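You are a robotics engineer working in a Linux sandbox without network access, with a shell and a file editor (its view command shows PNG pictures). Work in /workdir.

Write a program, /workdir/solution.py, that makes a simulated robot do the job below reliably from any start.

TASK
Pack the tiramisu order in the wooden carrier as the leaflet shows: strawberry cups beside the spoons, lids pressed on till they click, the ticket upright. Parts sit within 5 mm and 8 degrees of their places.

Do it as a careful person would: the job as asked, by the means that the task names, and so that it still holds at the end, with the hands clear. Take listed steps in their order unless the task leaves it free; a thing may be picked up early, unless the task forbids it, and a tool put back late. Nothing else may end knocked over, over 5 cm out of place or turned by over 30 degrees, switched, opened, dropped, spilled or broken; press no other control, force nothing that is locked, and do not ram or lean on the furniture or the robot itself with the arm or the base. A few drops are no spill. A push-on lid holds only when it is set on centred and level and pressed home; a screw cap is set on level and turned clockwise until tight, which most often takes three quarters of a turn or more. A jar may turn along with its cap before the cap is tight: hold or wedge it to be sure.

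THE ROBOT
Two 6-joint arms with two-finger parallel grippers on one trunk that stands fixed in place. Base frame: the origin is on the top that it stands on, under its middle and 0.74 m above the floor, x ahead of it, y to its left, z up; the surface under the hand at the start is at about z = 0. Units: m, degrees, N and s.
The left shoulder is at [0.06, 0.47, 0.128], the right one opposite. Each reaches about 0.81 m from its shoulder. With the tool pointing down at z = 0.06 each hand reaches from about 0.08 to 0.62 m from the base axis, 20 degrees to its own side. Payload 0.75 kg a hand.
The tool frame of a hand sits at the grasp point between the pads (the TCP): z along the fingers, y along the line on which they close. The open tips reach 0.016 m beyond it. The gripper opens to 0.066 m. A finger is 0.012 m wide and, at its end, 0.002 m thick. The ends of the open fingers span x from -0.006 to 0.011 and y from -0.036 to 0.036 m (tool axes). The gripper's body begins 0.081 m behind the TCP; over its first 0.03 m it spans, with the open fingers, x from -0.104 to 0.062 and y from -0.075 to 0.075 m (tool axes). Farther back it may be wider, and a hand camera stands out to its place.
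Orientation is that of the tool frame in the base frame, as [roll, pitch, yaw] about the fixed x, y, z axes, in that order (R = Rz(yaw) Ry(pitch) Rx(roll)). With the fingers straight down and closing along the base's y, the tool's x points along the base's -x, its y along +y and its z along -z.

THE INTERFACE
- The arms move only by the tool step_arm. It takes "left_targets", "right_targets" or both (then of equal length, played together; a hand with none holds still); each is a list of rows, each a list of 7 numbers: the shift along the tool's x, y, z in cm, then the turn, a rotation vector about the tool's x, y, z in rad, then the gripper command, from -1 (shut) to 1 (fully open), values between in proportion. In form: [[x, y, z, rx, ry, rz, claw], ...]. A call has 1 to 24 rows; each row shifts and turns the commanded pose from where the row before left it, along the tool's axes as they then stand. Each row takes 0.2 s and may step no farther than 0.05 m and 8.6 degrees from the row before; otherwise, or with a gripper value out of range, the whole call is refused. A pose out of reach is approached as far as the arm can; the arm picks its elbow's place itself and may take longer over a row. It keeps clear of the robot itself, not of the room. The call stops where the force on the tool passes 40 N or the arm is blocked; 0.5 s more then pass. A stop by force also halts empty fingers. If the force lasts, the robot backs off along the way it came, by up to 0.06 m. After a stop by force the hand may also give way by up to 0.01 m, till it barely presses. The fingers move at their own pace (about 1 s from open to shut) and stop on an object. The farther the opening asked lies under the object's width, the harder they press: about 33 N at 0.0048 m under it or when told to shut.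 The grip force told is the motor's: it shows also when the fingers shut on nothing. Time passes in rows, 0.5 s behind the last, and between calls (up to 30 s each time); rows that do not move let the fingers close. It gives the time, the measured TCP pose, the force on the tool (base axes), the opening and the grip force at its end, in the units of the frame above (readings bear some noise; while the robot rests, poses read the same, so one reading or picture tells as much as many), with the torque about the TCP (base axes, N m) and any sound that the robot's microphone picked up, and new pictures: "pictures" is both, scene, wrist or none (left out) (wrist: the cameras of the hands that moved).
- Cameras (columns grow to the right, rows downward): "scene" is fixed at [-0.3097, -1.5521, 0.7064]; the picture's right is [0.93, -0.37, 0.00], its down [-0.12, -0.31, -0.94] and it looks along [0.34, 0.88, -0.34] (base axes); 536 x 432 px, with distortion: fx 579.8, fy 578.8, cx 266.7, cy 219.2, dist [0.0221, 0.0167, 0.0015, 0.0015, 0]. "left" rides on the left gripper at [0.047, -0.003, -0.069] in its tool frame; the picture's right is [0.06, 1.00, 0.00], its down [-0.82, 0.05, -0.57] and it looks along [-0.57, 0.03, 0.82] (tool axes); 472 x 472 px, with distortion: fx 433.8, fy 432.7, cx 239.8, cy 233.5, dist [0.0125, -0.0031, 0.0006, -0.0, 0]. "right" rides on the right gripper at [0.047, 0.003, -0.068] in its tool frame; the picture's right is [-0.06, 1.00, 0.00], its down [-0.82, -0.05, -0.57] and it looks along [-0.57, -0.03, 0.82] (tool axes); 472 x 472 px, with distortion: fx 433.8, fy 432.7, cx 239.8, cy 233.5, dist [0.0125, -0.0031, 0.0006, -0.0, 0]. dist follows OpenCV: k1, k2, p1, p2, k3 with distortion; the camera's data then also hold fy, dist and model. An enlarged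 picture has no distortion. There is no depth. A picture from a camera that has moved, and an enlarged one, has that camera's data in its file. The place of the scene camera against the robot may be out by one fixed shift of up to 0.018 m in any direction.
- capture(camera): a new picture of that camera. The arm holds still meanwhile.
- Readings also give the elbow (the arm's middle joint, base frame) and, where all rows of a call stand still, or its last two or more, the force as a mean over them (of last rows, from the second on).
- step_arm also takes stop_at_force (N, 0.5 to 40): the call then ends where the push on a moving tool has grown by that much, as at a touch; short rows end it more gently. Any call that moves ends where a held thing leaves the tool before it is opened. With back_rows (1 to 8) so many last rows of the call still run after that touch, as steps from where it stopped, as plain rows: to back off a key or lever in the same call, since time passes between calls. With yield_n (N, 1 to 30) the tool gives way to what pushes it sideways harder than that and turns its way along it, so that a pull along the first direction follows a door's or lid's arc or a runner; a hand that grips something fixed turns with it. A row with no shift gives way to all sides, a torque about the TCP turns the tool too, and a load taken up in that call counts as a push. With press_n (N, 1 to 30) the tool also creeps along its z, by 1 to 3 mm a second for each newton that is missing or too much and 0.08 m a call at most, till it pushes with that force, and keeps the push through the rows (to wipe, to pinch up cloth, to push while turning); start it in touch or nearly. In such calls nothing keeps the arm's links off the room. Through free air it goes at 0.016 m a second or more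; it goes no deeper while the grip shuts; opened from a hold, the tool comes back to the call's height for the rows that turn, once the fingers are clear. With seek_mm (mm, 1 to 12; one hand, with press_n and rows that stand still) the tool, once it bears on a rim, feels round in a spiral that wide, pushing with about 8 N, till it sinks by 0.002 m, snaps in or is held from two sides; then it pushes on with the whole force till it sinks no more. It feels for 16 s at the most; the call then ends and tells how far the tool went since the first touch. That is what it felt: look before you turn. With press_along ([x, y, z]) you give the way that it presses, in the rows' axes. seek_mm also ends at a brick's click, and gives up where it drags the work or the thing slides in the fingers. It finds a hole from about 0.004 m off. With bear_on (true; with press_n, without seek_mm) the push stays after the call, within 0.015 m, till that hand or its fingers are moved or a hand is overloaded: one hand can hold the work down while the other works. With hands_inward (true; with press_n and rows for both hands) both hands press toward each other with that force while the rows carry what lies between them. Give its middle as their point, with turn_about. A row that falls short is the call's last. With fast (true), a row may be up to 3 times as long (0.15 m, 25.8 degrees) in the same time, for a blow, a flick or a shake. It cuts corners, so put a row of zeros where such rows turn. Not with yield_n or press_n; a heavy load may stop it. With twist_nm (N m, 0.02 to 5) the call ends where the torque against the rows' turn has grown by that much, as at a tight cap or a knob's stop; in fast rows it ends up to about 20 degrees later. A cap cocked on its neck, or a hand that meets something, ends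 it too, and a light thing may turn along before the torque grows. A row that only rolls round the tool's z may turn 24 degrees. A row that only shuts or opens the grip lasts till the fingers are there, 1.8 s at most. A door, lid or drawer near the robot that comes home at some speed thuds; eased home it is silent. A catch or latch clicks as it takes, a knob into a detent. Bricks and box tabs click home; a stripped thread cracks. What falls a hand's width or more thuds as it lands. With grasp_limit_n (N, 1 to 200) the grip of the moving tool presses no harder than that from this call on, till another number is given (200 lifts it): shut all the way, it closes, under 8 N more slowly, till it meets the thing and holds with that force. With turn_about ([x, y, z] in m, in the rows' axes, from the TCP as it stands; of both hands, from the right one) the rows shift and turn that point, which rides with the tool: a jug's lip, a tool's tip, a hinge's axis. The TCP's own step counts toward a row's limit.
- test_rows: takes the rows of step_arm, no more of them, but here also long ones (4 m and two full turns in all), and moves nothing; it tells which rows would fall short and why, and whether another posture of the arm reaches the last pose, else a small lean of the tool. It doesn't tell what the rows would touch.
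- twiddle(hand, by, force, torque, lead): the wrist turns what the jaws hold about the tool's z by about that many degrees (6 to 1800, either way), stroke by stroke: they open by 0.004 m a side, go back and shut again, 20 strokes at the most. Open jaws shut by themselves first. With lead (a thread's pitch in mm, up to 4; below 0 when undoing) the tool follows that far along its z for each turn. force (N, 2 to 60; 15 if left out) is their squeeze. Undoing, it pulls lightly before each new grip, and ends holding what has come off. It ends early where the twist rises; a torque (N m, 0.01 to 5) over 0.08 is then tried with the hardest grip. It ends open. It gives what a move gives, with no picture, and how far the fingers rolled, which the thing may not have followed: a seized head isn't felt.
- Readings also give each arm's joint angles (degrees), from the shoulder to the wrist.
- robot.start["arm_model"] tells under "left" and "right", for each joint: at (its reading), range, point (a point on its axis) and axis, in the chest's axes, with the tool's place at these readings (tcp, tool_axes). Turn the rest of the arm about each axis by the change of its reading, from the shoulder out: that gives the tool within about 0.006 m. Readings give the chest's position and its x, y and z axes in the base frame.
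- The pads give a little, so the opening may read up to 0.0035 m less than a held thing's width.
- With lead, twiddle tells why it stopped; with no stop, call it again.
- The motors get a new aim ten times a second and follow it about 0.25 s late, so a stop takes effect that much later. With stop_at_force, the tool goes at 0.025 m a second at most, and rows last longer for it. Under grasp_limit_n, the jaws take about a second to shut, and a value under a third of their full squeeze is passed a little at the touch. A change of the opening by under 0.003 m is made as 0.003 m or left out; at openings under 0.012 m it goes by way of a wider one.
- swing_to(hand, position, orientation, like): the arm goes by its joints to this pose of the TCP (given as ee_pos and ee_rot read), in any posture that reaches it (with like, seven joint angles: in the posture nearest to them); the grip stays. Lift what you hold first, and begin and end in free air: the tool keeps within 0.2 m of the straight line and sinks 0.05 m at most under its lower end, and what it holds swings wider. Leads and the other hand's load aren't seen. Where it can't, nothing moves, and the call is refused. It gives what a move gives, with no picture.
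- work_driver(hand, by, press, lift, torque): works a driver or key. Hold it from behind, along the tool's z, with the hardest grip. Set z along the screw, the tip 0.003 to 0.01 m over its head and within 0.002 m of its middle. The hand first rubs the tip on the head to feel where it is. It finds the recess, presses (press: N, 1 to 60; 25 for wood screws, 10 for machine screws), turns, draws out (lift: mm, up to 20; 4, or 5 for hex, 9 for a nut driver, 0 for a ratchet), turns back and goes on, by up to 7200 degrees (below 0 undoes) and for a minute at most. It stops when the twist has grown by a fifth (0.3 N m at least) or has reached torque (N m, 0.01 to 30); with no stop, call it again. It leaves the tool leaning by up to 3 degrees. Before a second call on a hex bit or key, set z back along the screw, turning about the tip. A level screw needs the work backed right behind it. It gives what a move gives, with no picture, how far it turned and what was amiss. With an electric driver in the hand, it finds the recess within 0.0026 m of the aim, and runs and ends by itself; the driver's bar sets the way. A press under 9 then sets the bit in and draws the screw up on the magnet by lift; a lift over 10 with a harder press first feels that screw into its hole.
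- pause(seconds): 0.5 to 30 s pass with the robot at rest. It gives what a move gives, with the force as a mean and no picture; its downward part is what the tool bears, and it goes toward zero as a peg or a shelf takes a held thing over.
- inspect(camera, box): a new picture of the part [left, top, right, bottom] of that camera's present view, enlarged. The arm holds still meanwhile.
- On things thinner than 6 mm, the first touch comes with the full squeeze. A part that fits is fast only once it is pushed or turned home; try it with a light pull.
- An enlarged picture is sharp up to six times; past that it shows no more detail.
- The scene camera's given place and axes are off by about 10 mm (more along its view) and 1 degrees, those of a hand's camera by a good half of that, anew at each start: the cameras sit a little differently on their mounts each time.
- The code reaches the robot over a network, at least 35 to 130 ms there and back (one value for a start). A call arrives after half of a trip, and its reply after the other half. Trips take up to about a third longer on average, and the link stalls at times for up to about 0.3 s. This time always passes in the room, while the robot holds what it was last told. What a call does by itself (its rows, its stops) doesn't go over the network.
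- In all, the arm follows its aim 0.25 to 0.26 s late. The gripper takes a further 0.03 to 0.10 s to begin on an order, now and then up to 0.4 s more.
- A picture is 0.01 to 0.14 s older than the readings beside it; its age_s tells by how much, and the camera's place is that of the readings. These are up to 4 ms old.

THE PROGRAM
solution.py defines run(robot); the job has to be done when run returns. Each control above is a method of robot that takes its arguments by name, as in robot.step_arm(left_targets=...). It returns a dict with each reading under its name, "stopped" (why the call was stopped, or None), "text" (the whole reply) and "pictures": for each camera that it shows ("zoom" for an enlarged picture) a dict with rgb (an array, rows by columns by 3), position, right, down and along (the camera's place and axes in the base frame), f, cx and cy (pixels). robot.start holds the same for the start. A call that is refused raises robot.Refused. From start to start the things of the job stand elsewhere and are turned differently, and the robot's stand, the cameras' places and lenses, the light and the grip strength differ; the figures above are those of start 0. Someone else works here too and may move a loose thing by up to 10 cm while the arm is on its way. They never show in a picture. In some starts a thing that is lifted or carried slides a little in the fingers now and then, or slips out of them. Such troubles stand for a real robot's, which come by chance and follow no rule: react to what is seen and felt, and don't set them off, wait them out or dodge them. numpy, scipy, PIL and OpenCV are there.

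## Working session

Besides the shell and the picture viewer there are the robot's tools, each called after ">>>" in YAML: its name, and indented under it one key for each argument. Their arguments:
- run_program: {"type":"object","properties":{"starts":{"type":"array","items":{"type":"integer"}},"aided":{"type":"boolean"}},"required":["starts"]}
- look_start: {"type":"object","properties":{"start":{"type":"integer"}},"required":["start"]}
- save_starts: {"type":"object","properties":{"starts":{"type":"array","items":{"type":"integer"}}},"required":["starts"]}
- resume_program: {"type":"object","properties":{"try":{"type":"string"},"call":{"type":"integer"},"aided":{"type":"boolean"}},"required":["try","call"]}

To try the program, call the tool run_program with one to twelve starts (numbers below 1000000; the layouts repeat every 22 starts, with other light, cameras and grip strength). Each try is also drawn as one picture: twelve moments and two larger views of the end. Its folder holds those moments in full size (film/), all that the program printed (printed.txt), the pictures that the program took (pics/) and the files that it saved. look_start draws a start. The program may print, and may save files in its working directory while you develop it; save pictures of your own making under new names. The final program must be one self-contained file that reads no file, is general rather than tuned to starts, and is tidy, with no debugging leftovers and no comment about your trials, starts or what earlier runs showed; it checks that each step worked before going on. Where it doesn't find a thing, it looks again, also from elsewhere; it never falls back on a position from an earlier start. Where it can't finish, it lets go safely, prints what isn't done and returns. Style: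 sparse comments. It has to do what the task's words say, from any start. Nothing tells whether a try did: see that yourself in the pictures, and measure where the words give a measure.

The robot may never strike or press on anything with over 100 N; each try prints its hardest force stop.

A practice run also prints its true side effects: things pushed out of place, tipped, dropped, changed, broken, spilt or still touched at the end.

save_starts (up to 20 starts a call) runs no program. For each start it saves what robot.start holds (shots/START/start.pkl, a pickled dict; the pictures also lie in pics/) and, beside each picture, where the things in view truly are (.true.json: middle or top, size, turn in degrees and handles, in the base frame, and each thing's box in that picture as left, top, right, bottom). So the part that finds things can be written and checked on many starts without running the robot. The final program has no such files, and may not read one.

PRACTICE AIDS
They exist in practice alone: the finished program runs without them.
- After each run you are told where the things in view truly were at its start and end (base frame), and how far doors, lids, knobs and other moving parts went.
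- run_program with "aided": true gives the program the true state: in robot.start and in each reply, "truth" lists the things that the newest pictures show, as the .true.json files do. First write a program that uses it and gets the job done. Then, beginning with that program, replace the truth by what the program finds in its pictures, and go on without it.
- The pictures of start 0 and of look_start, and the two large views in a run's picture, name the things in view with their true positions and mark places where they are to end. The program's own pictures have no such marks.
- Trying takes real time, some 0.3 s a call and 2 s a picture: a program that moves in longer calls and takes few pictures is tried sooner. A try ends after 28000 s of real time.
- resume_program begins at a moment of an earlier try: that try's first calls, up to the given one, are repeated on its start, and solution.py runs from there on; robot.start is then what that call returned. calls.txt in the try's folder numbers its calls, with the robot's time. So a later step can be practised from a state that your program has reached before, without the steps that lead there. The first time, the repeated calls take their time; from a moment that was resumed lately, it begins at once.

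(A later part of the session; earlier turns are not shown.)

```bash
cd /workdir; cat src/a_math.py src/b_shapes.py src/b_things.py
```

```text
"""Packs the tiramisu order: ice pack, pot holder, cups, lids, spoons, ticket.

Known shapes are fitted to the hand cameras' pictures; the same fits calibrate the arms.
"""
import copy
import itertools

import cv2
import numpy as np
from scipy.spatial.transform import Rotation

MM = 1e-3
DEG = np.pi / 180
UP = np.array([0.0, 0.0, 1.0])
HANDS = ("left", "right")


class Trouble(Exception):
    """A step can't be done."""


class Blocked(Trouble):
    """An arm has no way to a pose."""


class Lost(Trouble):
    """A thing isn't seen anywhere."""


class Slipped(Trouble):
    """A held thing has left the fingers."""


# ---------------------------------------------------------------- geometry

def skew(v):
    return np.array([[0, -v[2], v[1]], [v[2], 0, -v[0]], [-v[1], v[0], 0]])


def rot(v):
    angle = np.linalg.norm(v)
    if angle < 1e-12:
        return np.eye(3)
    k = skew(np.asarray(v) / angle)
    return np.eye(3) + np.sin(angle) * k + (1 - np.cos(angle)) * k @ k


def about(axis, angle):
    """Rotations about a coordinate axis, one for each angle."""
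    R = np.zeros(np.shape(angle) + (3, 3))
    i, j = (axis + 1) % 3, (axis + 2) % 3
    R[..., axis, axis] = 1
    R[..., i, i] = R[..., j, j] = np.cos(angle)
    R[..., j, i], R[..., i, j] = np.sin(angle), -np.sin(angle)
    return R


def rotvec(R):
    axis = np.array([R[2, 1] - R[1, 2], R[0, 2] - R[2, 0], R[1, 0] - R[0, 1]]) / 2
    sine, cosine = np.linalg.norm(axis), (np.trace(R) - 1) / 2
    if cosine < -0.9:
        return Rotation.from_matrix(R).as_rotvec()
    return axis * (np.arctan2(sine, cosine) / sine if sine > 1e-12 else 1)


def pose(p=(0, 0, 0), R=None):
    T = np.zeros(np.shape(p)[:-1] + (4, 4)) + np.eye(4)
    T[..., :3, 3] = p
    if R is not None:
        T[..., :3, :3] = R
    return T


def inv(T):
    return pose(-T[:3, :3].T @ T[:3, 3], T[:3, :3].T)


def seen_from(T, cov):
    """The covariance of a twist, in the frame that lies at T in the twist's own."""
    A = adjoint(inv(T))
    return A @ cov @ A.T


def flat(x, y, yaw=0.0, z=0.0):
    return pose((x, y, z), rot(UP * yaw))


def yaw_of(T):
    return np.arctan2(T[1, 0], T[0, 0])


def apart(A, B):
    return np.linalg.norm((A - B)[:2, 3])


def twist(x):
    return pose(x[:3], rot(x[3:]))


def untwist(T):
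    return np.r_[T[:3, 3], rotvec(T[:3, :3])]


def adjoint(T):
    A = np.zeros((6, 6))
    A[:3, :3] = A[3:, 3:] = T[:3, :3]
    A[:3, 3:] = skew(T[:3, 3]) @ T[:3, :3]
    return A


def carry(T, points):
    return np.asarray(points) @ T[:3, :3].T + T[:3, 3]


def blend(A, B, shares):
    """Poses on the straight way from A to B."""
    turn = rotvec(A[:3, :3].T @ B[:3, :3])
    return np.array([pose(A[:3, 3] + (B[:3, 3] - A[:3, 3]) * s, A[:3, :3] @ rot(turn * s)) for s in shares])


def downward(p, heading, tilt=0.0):
    """The tool at p with its camera looking along the heading; tilt swings the fingers that way."""
    return pose(p, about(2, heading) @ about(1, np.pi - tilt))


def shifted(T, by):
    return pose(by) @ T


def raised(T, height):
    return shifted(T, UP * height)


def unit(v):
    return v / np.maximum(np.linalg.norm(v, axis=-1, keepdims=True), 1e-12)


def spread(*sigmas):
    """Covariance of a twist from three shifts in mm and three turns in degrees."""
    return np.diag((np.array(sigmas, float) * np.repeat([MM, DEG], 3)) ** 2)

# ---------------------------------------------------------------- shapes

RIM, SLOT, CREASE = 0, 1, 2
FINE = 3
TIP = 16.0 * MM


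def box(x0, x1, y0, y1, z0, z1):
    return np.array([[x0, y0, z0], [x1, y1, z1]]) * MM


def hides(solids, eye, points, margin=0.0, beyond=False):
    """Which sight lines from the eye to the points, or on beyond them, pass through any of the boxes."""
    ray = np.ascontiguousarray((points - eye).T)
    t = (np.array(solids) + [[-margin], [margin]] - eye)[..., None] / np.where(np.abs(ray) < 1e-9, 1e-9, ray)
    enter, leave = t.min(1).max(1), t.max(1).min(1)
    return ((enter < leave) & (leave > 0) & (beyond | (enter < 1))).any(0)


def circle(radius, z, count, centre=(0, 0)):
    angle = np.arange(count) * 2 * np.pi / count
    radial = np.c_[np.cos(angle), np.sin(angle), np.zeros(count)]
    return np.r_[centre, z] + radius * radial, radial, np.cross(UP, radial)


class Blocks:
    """A thing made of boxes, with slots and round holes in their tops."""

    def __init__(self, tint, solids, slots=(), holes=(), pitch=4 * MM):
        self.tint, self.solids, self.rows = tint, solids, []
        for solid in solids:
            for axis, side in itertools.product(range(3), (0, 1)):
                if axis == 2 or solid[1, 2] - solid[0, 2] > 4 * MM:  # the walls of a sheet blur with its top
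                    self.add_face(solid, axis, side, pitch, CREASE, 1)
        for slot in slots:
            self.add_face(slot, 2, 1, pitch / 2, SLOT, -1)
        for x, y, radius, z in holes:
            points, radial, along = circle(radius, z, 56, (x, y))
            self.add(points, along, -radial, UP, RIM)
        self.points, self.along, self.out, self.face, self.kind = map(np.concatenate, zip(*self.rows))

    def add(self, points, along, out, face, kind):
        vectors = [np.broadcast_to(v, points.shape) for v in (along, out, face)]
        self.rows.append((points, *vectors, np.full(len(points), kind)))

    def add_face(self, solid, axis, side, pitch, kind, sense):
        axes = np.eye(3)
        face = axes[axis] * (2 * side - 1)
        for across, end in itertools.product(set(range(3)) - {axis}, (0, 1)):
            run = 3 - axis - across
            length = solid[1, run] - solid[0, run]
            count = max(1, int(length / pitch))
            points = np.zeros((count, 3))
            points[:, axis], points[:, across] = solid[side, axis], solid[end, across]
            points[:, run] = solid[0, run] + (np.arange(count) + 0.5) / count * length
            out = axes[across] * (2 * end - 1) * sense
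            if kind != SLOT:
                points = points[~self.holds(points + (out - face) * 0.3 * MM)
                                & ~self.holds(points + (face - out) * 0.3 * MM)]
            self.add(points, axes[run], out, face, kind)

    def holds(self, points):
        return np.any([((points > s[0]) & (points < s[1])).all(1) for s in self.solids], axis=0)

    def edges(self, eye):
        sight = unit(eye - self.points)
        brink = (sight * self.out).sum(1) < 0.02
        keep = ((sight * self.face).sum(1) > 0.02) & ~hides(self.solids, eye, self.points, -0.2 * MM)
        outside = self.points + (self.out + self.face) * MM
        backed = hides(self.solids, eye, outside, beyond=True)
        kind = np.where((self.kind == CREASE) & brink & ~backed, RIM, self.kind)
        keep &= np.where(kind == CREASE, self.face[:, 2] > 0.5, brink | (kind == SLOT))
        return self.points[keep], self.along[keep], self.out[keep], kind[keep]


class Hull:
    """A convex thing, known by its outline."""

    def __init__(self, tint, corners):
        self.tint, self.corners, self.middle = tint, corners, corners.mean(0)

    def edges(self, eye):
        ahead = unit(self.middle - eye)
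        across = unit(np.cross(ahead, [0.6, 0.7, 0.1]))
        rays = self.corners - eye
        image = rays @ np.c_[across, np.cross(ahead, across)] / np.maximum(rays @ ahead, 1e-3)[:, None]
        ring = cv2.convexHull(image.astype(np.float32), returnPoints=False).ravel()
        ring = np.r_[ring, ring[0]]
        length = np.r_[0, np.cumsum(np.linalg.norm(np.diff(image[ring], axis=0), axis=1))]
        at = np.interp((np.arange(96) + 0.5) / 96 * length[-1], length, np.arange(len(ring)))
        first, second = self.corners[ring[at.astype(int)]], self.corners[ring[at.astype(int) + 1]]
        points, along = first + (second - first) * (at % 1)[:, None], unit(second - first)
        out = unit(np.cross(along, points - eye))
        out *= np.sign((out * (points - self.middle)).sum(1))[:, None]
        return points, along, out, np.full(len(points), RIM)


class Dessert:
    """What shows of a dessert in its clear cup: its top through the mouth, and two layers of cream."""

    TOP, MOUTH = (24, 54.7), (24.65, 61)
    CREAM = (((21.45, 15.2), (22.3, 27.1)), ((23.1, 39), (23.8, 49)))

    def __init__(self, tint):
        self.tint = tint

    def edges(self, eye):
        rows = []
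        for (radius, z), (other_radius, other_z) in np.array([(self.TOP, self.MOUTH), (self.MOUTH, self.TOP)]) * MM:
            points, radial, along = circle(radius, z, 72)
            through = eye + (points - eye) * (other_z - eye[2]) / (z - eye[2])
            keep = np.hypot(*through[:, :2].T) < other_radius
            rows.append((points[keep], along[keep], radial[keep], np.full(keep.sum(), RIM)))
        for layer in np.array(self.CREAM) * MM:
            low, high = (circle(*ring, 40)[0] for ring in layer)
            _, radial, along = circle(1, 0, 40)
            slope = unit(high - low)
            facing = (unit(eye - low) * np.cross(along, slope)).sum(1)
            keep = facing > max(0.3, 1.5 * np.linalg.norm(eye - low[0]))
            for points, way in (low, -1), (high, 1):
                rows.append((points[keep], along[keep], way * slope[keep], np.full(keep.sum(), SLOT)))
            for i in np.flatnonzero(facing * np.roll(facing, 1) < 0) if keep.any() else ():
                share = facing[i] / (facing[i] - facing[i - 1])
                a, b = (ring[i] + (ring[i - 1] - ring[i]) * share for ring in (low, high))
                rows.append((np.linspace(a, b, 7)[1:-1], [slope[i]] * 5, [radial[i]] * 5, [SLOT] * 5))
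        return map(np.concatenate, zip(*rows))


def turned(profile):
    """Points on a body of revolution, from (radius, height) in mm."""
    return np.vstack([circle(radius * MM, z * MM, 48)[0] for radius, z in profile])


def rounded(size, radius):
    """Points on a box with round edges that stands on the origin."""
    ball = unit(np.array([p for p in itertools.product(range(-3, 4), repeat=3) if max(map(abs, p)) == 3], float))
    inner = np.array(size) / 2 - radius
    corners = [ball[(ball * s >= 0).all(1)] * radius + inner * s for s in itertools.product((-1, 1), repeat=3)]
    return (np.vstack(corners) + UP * size[2] / 2) * MM


class Plate:
    """A flat thing, thin along x, from its half width at some heights in mm."""

    def __init__(self, tint, profile, thickness):
        self.tint = tint
        half, z = np.array(profile).T * MM
        ring = np.c_[np.zeros(2 * len(z)), np.r_[half, -half[::-1]], np.r_[z, z[::-1]]]
        length = np.r_[0, np.cumsum(np.linalg.norm(np.diff(ring, axis=0), axis=1))]
        ring = np.array([np.interp(np.linspace(0, length[-1], 120), length, c) for c in ring.T]).T
        middle, along = (ring[1:] + ring[:-1]) / 2, unit(np.diff(ring, axis=0))
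        self.face = np.repeat([[1.0, 0, 0], [-1.0, 0, 0]], len(middle), axis=0)
        self.points = np.tile(middle, (2, 1)) + self.face * thickness * MM / 2
        self.along = np.tile(along, (2, 1))
        self.side = np.cross(self.along, [1, 0, 0])

    def edges(self, eye):
        sight = eye - self.points
        face, side = (sight * self.face).sum(1) > 0, (sight * self.side).sum(1) > 0
        keep = face != side
        return (self.points[keep], self.along[keep], (self.face + self.side)[keep], np.full(keep.sum(), RIM))


def finger(width, side):
    """Corners of a finger as its camera sees it, in the tool's frame: seven of its blade, four of its slide."""
    corners = np.array([[7.6, 1.5, 0], [7.6, 0, 0], [-2.4, 0, 0], [15.3, 19.7, -40], [-22.2, 5.5, -55], [19, 25, -55],
                        [19, 5.5, -55], [20.3, 5, -55], [20.3, 40, -55], [-22, 5.5, -55], [-22, 40, -55]]) * MM
    return (corners + [0, width / 2, TIP]) * [1, side, 1]


class Fingers:
    tint = "dark"

    def __init__(self, width):
        rows = []
        for side in (-1, 1):
            c = finger(width, side)
            for a, b, count, out in ((0, 3, 30, (1, side, 1)), (0, 1, 1, (1, 0, 1)),
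                                     (1, 2, 8, (0, -side, 1)), (2, 4, 30, (-1, -side, 0))):
                share = (np.arange(count)[:, None] + 0.7) / (count + 0.4)
                points = c[a] + (c[b] - c[a]) * share
                rows.append((points, np.tile(unit(c[b] - c[a]), (count, 1)), np.tile(out, (count, 1))))
        self.points, self.along, self.out = map(np.concatenate, zip(*rows))

    def edges(self, eye):
        return self.points, self.along, self.out, np.full(len(self.points), RIM)

# ---------------------------------------------------------------- the parts
# Each part's frame lies under its middle. The carrier's x points to the spoons, its y to the ticket.

class Kind:
    def __init__(self, name, shape, solids, height, turns, round_=False):
        self.name, self.shape, self.solids, self.round = name, shape, solids, round_
        self.height = height * MM  # where its footprint shows best
        self.turns = turns  # how many yaws its footprint allows


def carrier_shape():
    solids = [box(-100, 100, -95, 95, 0, 5), box(100, 120, -80, 80, 0, 40), box(-40, 40, 95, 109, 0, 40)]
    for s in (-1, 1):
        solids += [np.sort(part * [s, s, 1], axis=0) for part in (
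            box(94, 100, -95, 95, 0, 40), box(-100, 100, 89, 95, 0, 40), box(86.2, 94, -89, 89, 5, 31),
            box(-60, 60, 19.5, 22.5, 5, 13), box(77, 80, -14, 14, 5, 13))]
    slots = [box(108, 112.3, y - 9.8, y + 9.8, 0, 40) for y in SPOON_SLOTS]
    return Blocks("wood", solids, slots + [box(-31.5, 31.5, 100.3, 103.7, 0, 40)])


def spoon_profile():
    end = [(8.5 * np.sin(a), 8.5 - 8.5 * np.cos(a)) for a in np.linspace(0, np.pi / 2, 9)]
    half = end + [(8.5 - 2.75 * np.exp(-((z - 47) / 18) ** 2), z) for z in range(11, 47, 4)]
    return half + [(width, 94 - z) for width, z in half[::-1]]


def cup(name, tint):
    return Kind(name, Dessert(tint), [box(-25.5, 25.5, -25.5, 25.5, 0, 60)], 56, 1, True)


FLOOR, LEDGE, LID_SEAT, SPOON_FLOOR, TICKET_FLOOR = np.array([5, 31, 53, 8, 20]) * MM
SPOON_SLOTS = (-60, -20, 20, 60)
RACK_SLOTS = (-5.5, 34.5, 74.5, 114.5)
RACK_TICKET, RACK_FLOOR = -85.5, 6 * MM
HOLES = tuple(itertools.product((42, -42), (48, -48)))
CARRIER = Kind("carrier", carrier_shape(), carrier_shape().solids, 25, 4)
ICE = Kind("ice pack", Hull("blue", rounded((150, 36, 24), 5)), [box(-75, 75, -18, 18, 0, 24)], 14, 1)
CARD = [box(-92.4, 92.4, -87.4, 87.4, 0, 3), box(-45, 45, -2, 2, 3, 58)]
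HOLDER = Kind("pot holder", Blocks("card", CARD, holes=[np.array([x, y, 24.5, 3]) * MM for x, y in HOLES]), CARD, 2, 2)
STRAWBERRY, COFFEE = cup("strawberry cup", "red"), cup("coffee cup", "cocoa")
LID = Kind("lid", Hull("white", turned([(27.8, 0), (28.1, 2), (28.1, 9), (25.8, 14), (23, 16.3)])),
           [box(-28, 28, -28, 28, 0, 16.5)], 9, 1, True)
SPOON = Kind("spoon", Plate("wood", spoon_profile(), 2), [box(-1, 1, -8.5, 8.5, 0, 94)], 47, 1)
TICKET = Kind("ticket", Hull("yellow", rounded((60, 1.5, 85), 0)), [box(-30, 30, -1, 1, 0, 85)], 55, 1)
RACK = Kind("rack", Blocks("card", [box(-16, 16, -135, 135, 0, 30)]), [box(-16, 16, -135, 135, 0, 30)], 20, 1)
LEAFLET = Kind("leaflet", Hull("white", np.zeros((1, 3))), [box(0, 200, -212, 212, 0, 300)], 0, 1)
FLAT = (SPOON, TICKET)
ORDER = [ICE, HOLDER] + [STRAWBERRY] * 2 + [COFFEE] * 2 + [LID] * 4 + [SPOON] * 4 + [TICKET]
```

```bash
cd /workdir; cat src/c_vision.py src/d_arm.py
```

```text
# ---------------------------------------------------------------- pictures

# hue (degrees) and least saturation in the plane of log(R/G), log(G/B)
TINTS = {"wood": (10, 30, 0.24), "card": (29, 50, 0.3), "yellow": (-8, 15, 0.65), "blue": (-150, -85, 0.4),
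         "red": (70, 115, 0.7), "cocoa": (44, 62, 0.33), "wood or card": (10, 50, 0.24)}


def ramp(x, at, width):
    return np.clip((x - at) / width + 0.5, 0, 1)


class View:
    """One picture of a hand camera, with the arm's readings at that moment."""

    def __init__(self, picture, arm):
        self.picture, self.arm, self.q, self.width = picture, arm, arm.q.copy(), arm.width
        self.rgb = cv2.GaussianBlur(picture["rgb"].astype(np.float32), (0, 0), 0.7)
        self.size = np.array(self.rgb.shape[1::-1])
        self.f = np.array([picture["f"], picture.get("fy", picture["f"])])
        self.c = np.array([picture["cx"], picture["cy"]])
        self.dist = np.array(picture.get("dist", np.zeros(5)), float)
        self.develop()

    def develop(self):
        self.maps = {}
        self.cover(self.arm.mount)
        logs = np.log(cv2.GaussianBlur(self.rgb, (0, 0), 0.8) + 3)
        chroma = logs[..., :2] - logs[..., 1:]
        self.level = logs.mean(2)
        self.grey = self.arm.grey
        if self.grey is None:
            self.grey = np.zeros(2)
            for radius in (0.25, 0.12, 0.06):
                dull = self.free & (np.abs(chroma - self.grey).max(2) < radius) & (self.level > 3.6)
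                if dull.mean() > 0.05:
                    self.grey = np.median(chroma[dull], axis=0)
        a, b = np.moveaxis(chroma - self.grey, 2, 0)
        self.hue, self.saturation, self.warmth = np.arctan2(a, b) / DEG, np.hypot(a, b), a + b
        self.table = min(np.percentile(self.level[self.free], 35), self.arm.table + 0.15)

    @property
    def camera(self):
        return self.arm.tool(self.q) @ self.arm.mount

    def moved(self, q):
        """The same field of view, from another posture."""
        view = copy.copy(self)
        view.q = q
        return view

    def cover(self, mount):
        """Marks the pixels that no finger hides."""
        hidden = np.zeros(self.rgb.shape[:2], np.uint8)
        for side in (-1, 1):
            corners = self.project(carry(inv(mount), finger(self.width, side)), lens=False)
            for part in np.split(corners.round().astype(np.int32), [7]):
                cv2.fillConvexPoly(hidden, cv2.convexHull(part), 1)
        self.free = cv2.dilate(hidden, np.ones((9, 9), np.uint8)) == 0
        self.free[:2] = self.free[-2:] = self.free[:, :3] = self.free[:, -2:] = False

    def project(self, points, lens=True):
        xy = points[:, :2] / np.maximum(points[:, 2:], 0.005)
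        if lens:
            k1, k2, p1, p2 = self.dist[:4]
            x, y = np.clip(xy, -1, 1).T
            r2 = x * x + y * y
            bend = k1 * r2 + k2 * r2 * r2
            xy = xy + np.c_[x * bend + 2 * p1 * x * y + p2 * (r2 + 2 * x * x),
                            y * bend + 2 * p2 * x * y + p1 * (r2 + 2 * y * y)]
        return xy * self.f + self.c

    def shows(self, uv):
        inside = ((uv >= 0) & (uv <= self.size - 1)).all(1)
        u, v = np.clip(uv, 0, self.size - 1).round().astype(int).T
        return inside & self.free[v, u]

    def map(self, tint):
        """How much each pixel looks like that material, 0 to 1."""
        if tint not in self.maps:
            if tint == "white":
                bright = self.level + 2.5 * np.clip(self.warmth, 0, 0.2)  # what lies in shade looks warmer
                m = ramp(bright, self.table + 0.36, 0.4) * ramp(-self.saturation, -0.23, 0.1)
            elif tint == "dark":
                low, high = np.percentile(self.level, (10, 50))
                m = ramp(-self.level, -(low + high) / 2, high - low)
            else:
                low, high, least = TINTS[tint]
                m = (ramp(self.hue, low, 4) * ramp(-self.hue, -high, 4)
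                     * ramp(self.saturation, least, least * 0.8))
            self.maps[tint] = m.astype(np.float32)
        return self.maps[tint]


def sample(image, uv):
    uv = uv.astype(np.float32)
    return cv2.remap(image, uv[..., 0], uv[..., 1], cv2.INTER_LINEAR, borderMode=cv2.BORDER_REPLICATE)


def profiles(image, uv, normal, steps):
    along = np.c_[-normal[:, 1], normal[:, 0]]
    line = uv[:, None] + steps[None, :, None] * normal[:, None]
    return sum(sample(image, line + k * along[:, None]) for k in (-1.5, 0, 1.5)) / 3


def peak(score, steps):
    rows = np.arange(len(score))
    best = score.argmax(1)
    at = np.clip(best, 1, score.shape[1] - 2)
    left, top, right = score[rows, at - 1], score[rows, at], score[rows, at + 1]
    nudge = np.clip(0.5 * (left - right) / np.minimum(left - 2 * top + right, -1e-6), -1, 1)
    return steps[at] + nudge * (steps[1] - steps[0]), np.where(best == at, top, 0)


def find_edges(view, tint, uv, normal, kind, reach):
    """Offset of the edge along each normal, and how far to trust it."""
    offset, weight = np.zeros(len(uv)), np.zeros(len(uv))
    if reach > FINE:
        steps = np.arange(-reach - 4, reach + 4.5)
        near = 1 - 0.3 * (steps[4:-4] / reach) ** 2
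        for which, image, gain in ((RIM, view.map(tint), 1.0), (SLOT, view.level, 1.5)):
            rows = kind == which
            if rows.any():
                line = profiles(image, uv[rows], normal[rows], steps)
                fall = sum(line[:, 4 - k:-4 - k] - line[:, 4 + k:len(steps) - 4 + k] for k in (1, 2, 3, 4))
                offset[rows], strength = peak(fall * gain / 4 * near, steps[4:-4])
                weight[rows] = ramp(strength, 0.4, 0.4)
    else:
        steps = np.arange(-reach - 1.5, reach + 1.6, 0.5)
        line = profiles(view.rgb, uv, normal, steps)
        change = line[:, :-4] - line[:, 4:]
        grey = change.mean(2)
        score = np.sqrt(grey ** 2 + 2 * ((change - grey[..., None]) ** 2).mean(2))
        score = np.where((kind == SLOT)[:, None], grey, score)
        offset, strength = peak(score, steps[2:-2])
        weight = ramp(strength, 8, 10) * np.where(kind == CREASE, 0.3, 1)
    return offset, weight * view.shows(uv + normal * offset[:, None])


class Fit:
    """A shape's pose in the camera's frame, from its edges and a guess with covariance."""

    def __init__(self, view, shape, guess, cov, behind=()):
        self.view, self.shape, self.behind = view, shape, behind
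        self.guess, self.prior, self.M = guess, np.linalg.inv(cov), guess
        self.info, self.support, self.edged, self.count = np.zeros((6, 6)), 0.0, 0.0, 0

    def foresee(self):
        """The covariance that the edges in view would leave."""
        points, uv, normal, kind = self.outline()
        self.solve(points, uv, normal, np.where(kind == CREASE, 0.3, 1), 0.7, rounds=1)
        return self.cov

    def settle(self, reach):
        """Moves the shape onto edges that lie within so many pixels."""
        view, shape = self.view, self.shape
        if reach > 12:
            self.slide(reach)
        for step in (24, 18, 12, 12, 8, 5, 5, FINE, 2, 2):
            if step <= max(reach, FINE):
                points, uv, normal, kind = self.outline()
                if len(points) < 8:
                    return self
                offset, weight = find_edges(view, shape.tint, uv, normal, kind, step)
                self.solve(points, uv + normal * offset[:, None], normal, weight, max(0.7, step / 3))
        sure = kind != CREASE
        miss = np.abs(((view.project(carry(self.M, points)) - uv) * normal).sum(1) - offset)
        good = (weight > 0.25) & (miss < 1.3) & sure
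        inner = sample(view.map(shape.tint), np.array([uv - 3 * normal, uv - 8 * normal])).max(0)
        self.count = int((good & ((inner > 0.3) | (kind != RIM))).sum())
        self.support, self.edged = np.array([self.count, good.sum()]) / max(sure.sum(), 8)
        return self

    def outline(self):
        eye = inv(self.M)[:3, 3]
        points, along, out, kind = self.shape.edges(eye)
        here = carry(self.M, points)
        uv = self.view.project(here)
        tangent = unit(self.view.project(carry(self.M, points + along * 1e-4)) - uv)
        normal = np.c_[-tangent[:, 1], tangent[:, 0]]
        outward = self.view.project(carry(self.M, points + out * 1e-4)) - uv
        normal *= np.where((normal * outward).sum(1) < 0, -1, 1)[:, None]
        keep = (here[:, 2] > 0.02) & self.view.shows(uv)
        for solids, M in self.behind:
            back = inv(M)
            keep &= ~hides(solids, back[:3, 3], carry(back, here))
        return points[keep], uv[keep], normal[keep], kind[keep]

    def slide(self, reach):
        """Shifts the whole outline to where the colours suit it best."""
        points, uv, normal, kind = self.outline()
        rim = kind == RIM
        if rim.sum() < 8:
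            return
        points, uv, normal = points[rim], uv[rim], normal[rim]
        image = np.where(self.view.free, self.view.map(self.shape.tint), np.nan)
        grid = np.arange(-reach, reach + 1, 3.0)
        shifts = np.stack(np.meshgrid(grid, grid), -1).reshape(-1, 1, 2)
        score = sum(np.nan_to_num(sample(image, uv + shifts - k * normal)
                                  - sample(image, uv + shifts + k * normal)).mean(1) for k in (3, 8))
        best = shifts[np.argmax(score - 0.15 * (shifts[:, 0] ** 2).sum(1) / reach ** 2), 0]
        self.solve(points, uv + best, normal, np.full(len(uv), 0.3), 30)

    def solve(self, points, target, normal, weight, scale, rounds=4):
        for _ in range(rounds):
            here = carry(self.M, points)
            miss = ((self.view.project(here) - target) * normal).sum(1)
            slope = normal * self.view.f / here[:, 2:]
            slope = np.c_[slope, -(slope * here[:, :2]).sum(1) / here[:, 2]] @ self.M[:3, :3]
            J = np.c_[slope, np.cross(points, slope)]
            # neighbouring samples share their errors
            w = weight / (1 + (miss / scale) ** 2) ** 2 / (4 * min(scale, 2) ** 2)
            self.info = J.T @ (J * w[:, None])
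            pull = J.T @ (w * miss) + self.prior @ untwist(inv(self.guess) @ self.M)
            self.M = self.M @ twist(-np.linalg.solve(self.info + self.prior, pull))

    @property
    def cov(self):
        return np.linalg.inv(self.info + self.prior)

    @property
    def good(self):
        return self.support > 0.6 and self.count >= 20

    @property
    def T(self):
        """Where the shape is as the camera's arm reckons."""
        return self.view.camera @ self.M


# ---------------------------------------------------------------- arms

JOINTS = [0, 1, 3, 4, 5, 6]
OPEN = 66 * MM
STIFFNESS = np.array([43, 265, 227, 10, 37, 10])  # of the joints, N m / rad
# joint offsets, shift of the arm's base, length and turn of the hand
ERROR_SIZES = np.r_[np.array([1, 1, 1, 2.5, 2.5, 2.5]) * DEG, [1.5 * MM] * 4, [0.4 * DEG] * 3]


def camera_pose(picture):
    axes = np.array([picture["right"], picture["down"], picture["along"]]).T
    return pose(picture["position"], Rotation.from_matrix(axes).as_matrix())


class Arm:
    """Kinematics, calibration and motion of one arm. Angles q are those that the motors read."""

    def __init__(self, robot, hand):
        self.robot, self.hand, start = robot, hand, robot.start
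        model = start["arm_model"][hand]
        chest = np.array([0, 0, start["chest position"][2]]).round(3)
        points, axes = (np.array(model[key])[JOINTS] for key in ("point", "axis"))
        self.shoulder = points[1] + chest
        self.upper, self.fore, self.palm = np.linalg.norm(
            [points[2] - points[1], points[4] - points[2], model["tcp"] - points[4]], axis=1)
        at = self.solve(pose(model["tcp"] + chest, np.array(model["tool_axes"]).T))
        signs = np.sign((axes * self.frames(at)[1]).sum(1))
        room = (np.array(model["range"]) - np.array(model["at"])[:, None])[JOINTS] * DEG
        self.limits = np.sort(at[:, None] + signs[:, None] * room)
        self.errors = np.zeros(len(ERROR_SIZES))
        self.doubt = spread(10, 10, 10, 3, 3, 3)
        self.droop = np.zeros(6)
        self.claw, self.partner, self.clicked = 1.0, None, False
        self.load, self.hold, self.grip, self.loose = None, None, None, None
        self.grey, self.table = None, np.inf
        self.failures = []
        self.read(start)
        self.command = self.q + self.lags(self.q)[0]
        self.mount = inv(self.chain(self.q)) @ camera_pose(start["pictures"][hand])

    def read(self, reply):
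        turn = Rotation.from_euler("xyz", reply[self.hand + "_ee_rot"], degrees=True)
        self.q = self.solve(pose(reply[self.hand + "_ee_pos"], turn.as_matrix()))
        self.width = reply[self.hand + "_width"]
        self.clicked |= any(sound in str(reply.get("heard")) for sound in ("snap", "click"))

    def frames(self, q):
        """Tool pose, joint axes, elbow and wrist."""
        waist = about(2, q[..., 0])
        fore = waist @ about(1, q[..., 1] + q[..., 2])
        rolled = fore @ about(0, q[..., 3])
        hand = rolled @ about(1, q[..., 4]) @ about(0, q[..., 5])
        elbow = self.shoulder + self.upper * (waist @ about(1, q[..., 1]))[..., 0]
        wrist = elbow + self.fore * fore[..., 0]
        axes = [waist[..., 2], waist[..., 1], waist[..., 1], fore[..., 0], rolled[..., 1], hand[..., 0]]
        tool = pose(wrist + self.palm * hand[..., 0], hand @ about(1, np.pi / 2))
        return tool, np.stack(axes, -2), elbow, wrist

    def chain(self, q):
        return self.frames(q)[0]

    def solve(self, T):
        """Joint angles for a pose; the elbow is straight where it is out of reach."""
        x, y, z = np.moveaxis(T[..., :3, 3] - self.palm * T[..., :3, 2] - self.shoulder, -1, 0)
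        cosine = (x * x + y * y + z * z - self.upper ** 2 - self.fore ** 2) / (2 * self.upper * self.fore)
        waist, elbow = np.arctan2(y, x), np.arccos(np.clip(cosine, -1, 1))
        shoulder = -np.arctan2(z, np.hypot(x, y)) - np.arctan2(
            self.fore * np.sin(elbow), self.upper + self.fore * np.cos(elbow))
        N = about(1, -shoulder - elbow) @ about(2, -waist) @ T[..., :3, :3] @ about(1, -np.pi / 2)
        return np.stack([waist, shoulder, elbow, np.arctan2(N[..., 1, 0], -N[..., 2, 0]),
                         np.arccos(np.clip(N[..., 0, 0], -1, 1)), np.arctan2(N[..., 0, 1], N[..., 0, 2])], -1)

    def ends(self):
        return pose(self.errors[6:9]), twist(np.r_[0, 0, self.errors[9:]])

    def tool(self, q=None):
        """Where the tool truly is."""
        base, hand = self.ends()
        return base @ self.chain((self.q if q is None else q) + self.errors[:6]) @ hand

    def angles(self, T):
        base, hand = self.ends()
        return self.solve(inv(base) @ T @ inv(hand)) - self.errors[:6]

    def strain(self, q):
        """0 for an easy posture, 1 and more at a limit or a singularity."""
        room = np.minimum(q - self.limits[:, 0], self.limits[:, 1] - q).min(-1) / DEG
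        elbow, roll, pitch = np.moveaxis(q[..., 2:5], -1, 0) / DEG
        return np.max([(16 - room) / 12, (50 - elbow) / 34, (40 - pitch) / 25, (np.abs(roll) - 70) / 60,
                       0 * room], axis=0)

    def shyness(self, q):
        """A cost for postures like those in which the present step has failed."""
        return sum(np.exp(-((q - failure) ** 2).sum(-1) / (25 * DEG) ** 2) for failure in self.failures)

    def send(self, commands, **options):
        """Plays joint commands as rows. Returns the last reply and whether all rows ran."""
        rows, previous = [], self.command
        for command in commands:
            step = untwist(inv(self.chain(previous)) @ self.chain(command))
            parts = int(max(np.linalg.norm(step[:3]) / 0.046, np.linalg.norm(step[3:]) / (8 * DEG))) + 1
            for q in np.linspace(previous, command, parts + 1)[1:]:
                step = untwist(inv(self.chain(previous)) @ self.chain(q))
                rows.append([*map(float, step[:3] * 100), *map(float, step[3:]), float(self.claw)])
                previous = q
        for first in range(0, len(rows), 24):
            try:
                reply = self.robot.step_arm(**{self.hand + "_targets": rows[first:first + 24]}, **options)
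            except self.robot.Refused as refusal:
                raise Trouble(f"a move of the {self.hand} arm was refused") from refusal
            self.read(reply)
            self.partner.read(reply)
            whole = not reply["stopped"] and not any("out of reach" in key for key in reply)
            if not whole:
                previous, self.droop = self.q, np.zeros(6)
                break
        self.command = previous
        if self.load and (self.width < self.hold.width / 4 or "left the tool" in str(reply["stopped"])):
            raise Slipped(f"the {self.load.kind.name} slipped out of the fingers")
        return reply, whole

    def paced(self, path, pace):
        """Rows' worth of a joint path, eased at both ends."""
        poses = self.chain(path)
        shift = np.linalg.norm(np.diff(poses[:, :3, 3], axis=0), axis=1)
        turn = Rotation.from_matrix(poses[:-1, :3, :3].transpose(0, 2, 1) @ poses[1:, :3, :3]).magnitude()
        done = np.r_[0, np.cumsum(np.maximum(shift / pace, turn / min(7 * DEG, 4 * pace)) + 1e-9)]
        for count in itertools.count(1):
            steps = np.minimum(np.minimum(np.arange(count) + 1, count - np.arange(count)) * 0.3, 1)
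            if steps.sum() >= done[-1]:
                marks = np.cumsum(steps) / steps.sum() * done[-1]
                return np.array([np.interp(marks, done, joint) for joint in path.T]).T

    def lags(self, q):
        """How far the commands must lead the joints, against gravity and against friction."""
        inner, outer = (np.hypot(*(p - self.shoulder)[:2]) for p in self.frames(q)[2:])
        sag = np.array([0, -2.7 * outer, -1.1 * (outer - inner), 0, 0, 0])
        return sag * DEG, np.array([0.13, 2.2 * outer, 0.16 + 1.1 * abs(outer - inner), 0.12, 0.2, 0.18]) * DEG

    def follow(self, path, pace=0.04, **options):
        """Moves along a joint path, and learns what droop the model of the lags leaves."""
        before = mark = self.q
        lead, ways, commands = self.command - before, np.zeros(6), []
        for q in self.paced(np.vstack([before, path]), pace):
            going = np.abs(q - mark) > 0.05 * DEG
            ways, mark = np.where(going, np.sign(q - mark), ways), np.where(going, q, mark)
            sag, friction = self.lags(q)
            commands.append(q + np.where(ways != 0, sag + self.droop + ways * friction, lead))
        reply, whole = self.send(commands + commands[-1:], **options)
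        if whole:
            lag = self.command - self.q - sag
            moved = ways * (self.q - before) > 0.15 * DEG
            self.droop = np.where(moved, lag - ways * friction, np.clip(self.droop, lag - friction, lag + friction))
        return reply, whole

    def glide(self, goal, pace=0.02, **options):
        return self.follow(self.angles(blend(self.tool(), goal, np.linspace(0, 1, 7)[1:])), pace, **options)

    def fingers(self, width, **options):
        self.claw = 2 * min(width / OPEN, 1) - 1
        return self.send([self.command], **options)[0]

    def error(self, goal, point):
        T = self.tool()
        return np.r_[carry(goal, point) - carry(T, point), rotvec(goal[:3, :3] @ T[:3, :3].T)]

    def jacobian(self, point):
        T, axes, elbow, wrist = self.frames(self.q)
        levers = carry(T, point) - [self.shoulder, self.shoulder, elbow, wrist, wrist, wrist]
        return np.c_[np.cross(axes, levers), axes].T

    def correct(self, error, point):
        weights = 1 / np.r_[0.3 * MM, 0.3 * MM, 0.6 * MM, [0.3 * DEG] * 3]
        J = self.jacobian(point) * weights[:, None]
        change = np.linalg.solve(J.T @ J + np.eye(6) / (1.5 * DEG) ** 2, J.T @ (error * weights))
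        return self.follow([self.q + change], 0.02)

    def push(self, point):
        """The downward force at a point, but for a constant, from how far shoulder and elbow trail."""
        levers = -self.jacobian(point)[2, 1:3]
        return levers @ (self.droop * STIFFNESS)[1:3] / (levers @ levers)

    def descend(self, goal, point, gate, gauge):
        """Lowers a point that rides with the tool, plumb over its goal from the gate's height on.

        The gauge scales a sideways error so that 1 is just near enough. Returns how high over the goal
        the point ends: more than a little if something bears it.
        """
        error, patience = self.error(goal, point), 10
        pushes, free = [self.push(point)], self.droop
        for _ in range(45):
            height = -error[2]
            if height < 0.7 * MM:
                break
            room = height - gate - 4 * MM
            step = np.clip(room if height > gate else (gate - height) / 2, 2.5 * MM, 8 * MM)
            off = np.linalg.norm(gauge @ error[:2]) > 1 or abs(error[3:]).max() > 0.8 * DEG
            if off and patience and height > gate + 1.5 * MM:
                step = min(room / 2, 8 * MM)
                patience -= step < 2.5 * MM
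            error *= 0.9 if np.hypot(*error[:2]) > 2 * MM else 0.7 if height > gate else 0.4
            step = min(step, height + 0.3 * MM)
            error[2] = -step
            whole = self.correct(error, point)[1]
            error = self.error(goal, point)
            load = self.push(point) - np.median(pushes)
            if not whole or load > (4.5 if height + error[2] < step / 2 and len(pushes) > 2 else 8):
                self.droop = free
                break
            if load < 1.5 or len(pushes) < 3:
                pushes.append(self.push(point))
                free = self.droop
        return -error[2]

    def press(self, point):
        """Presses a point that rides with the tool straight down, harder and harder, until it clicks."""
        rest, give = self.command, -self.jacobian(point)[2] / STIFFNESS
        for force in range(6, 46, 3):
            if self.clicked:
                break
            reply, whole = self.send([rest + give * force] * 2)
            if not whole:
                return
            if np.linalg.norm(reply[self.hand + "_wrist_force"]) > 35:
                break
        self.send([rest])
```

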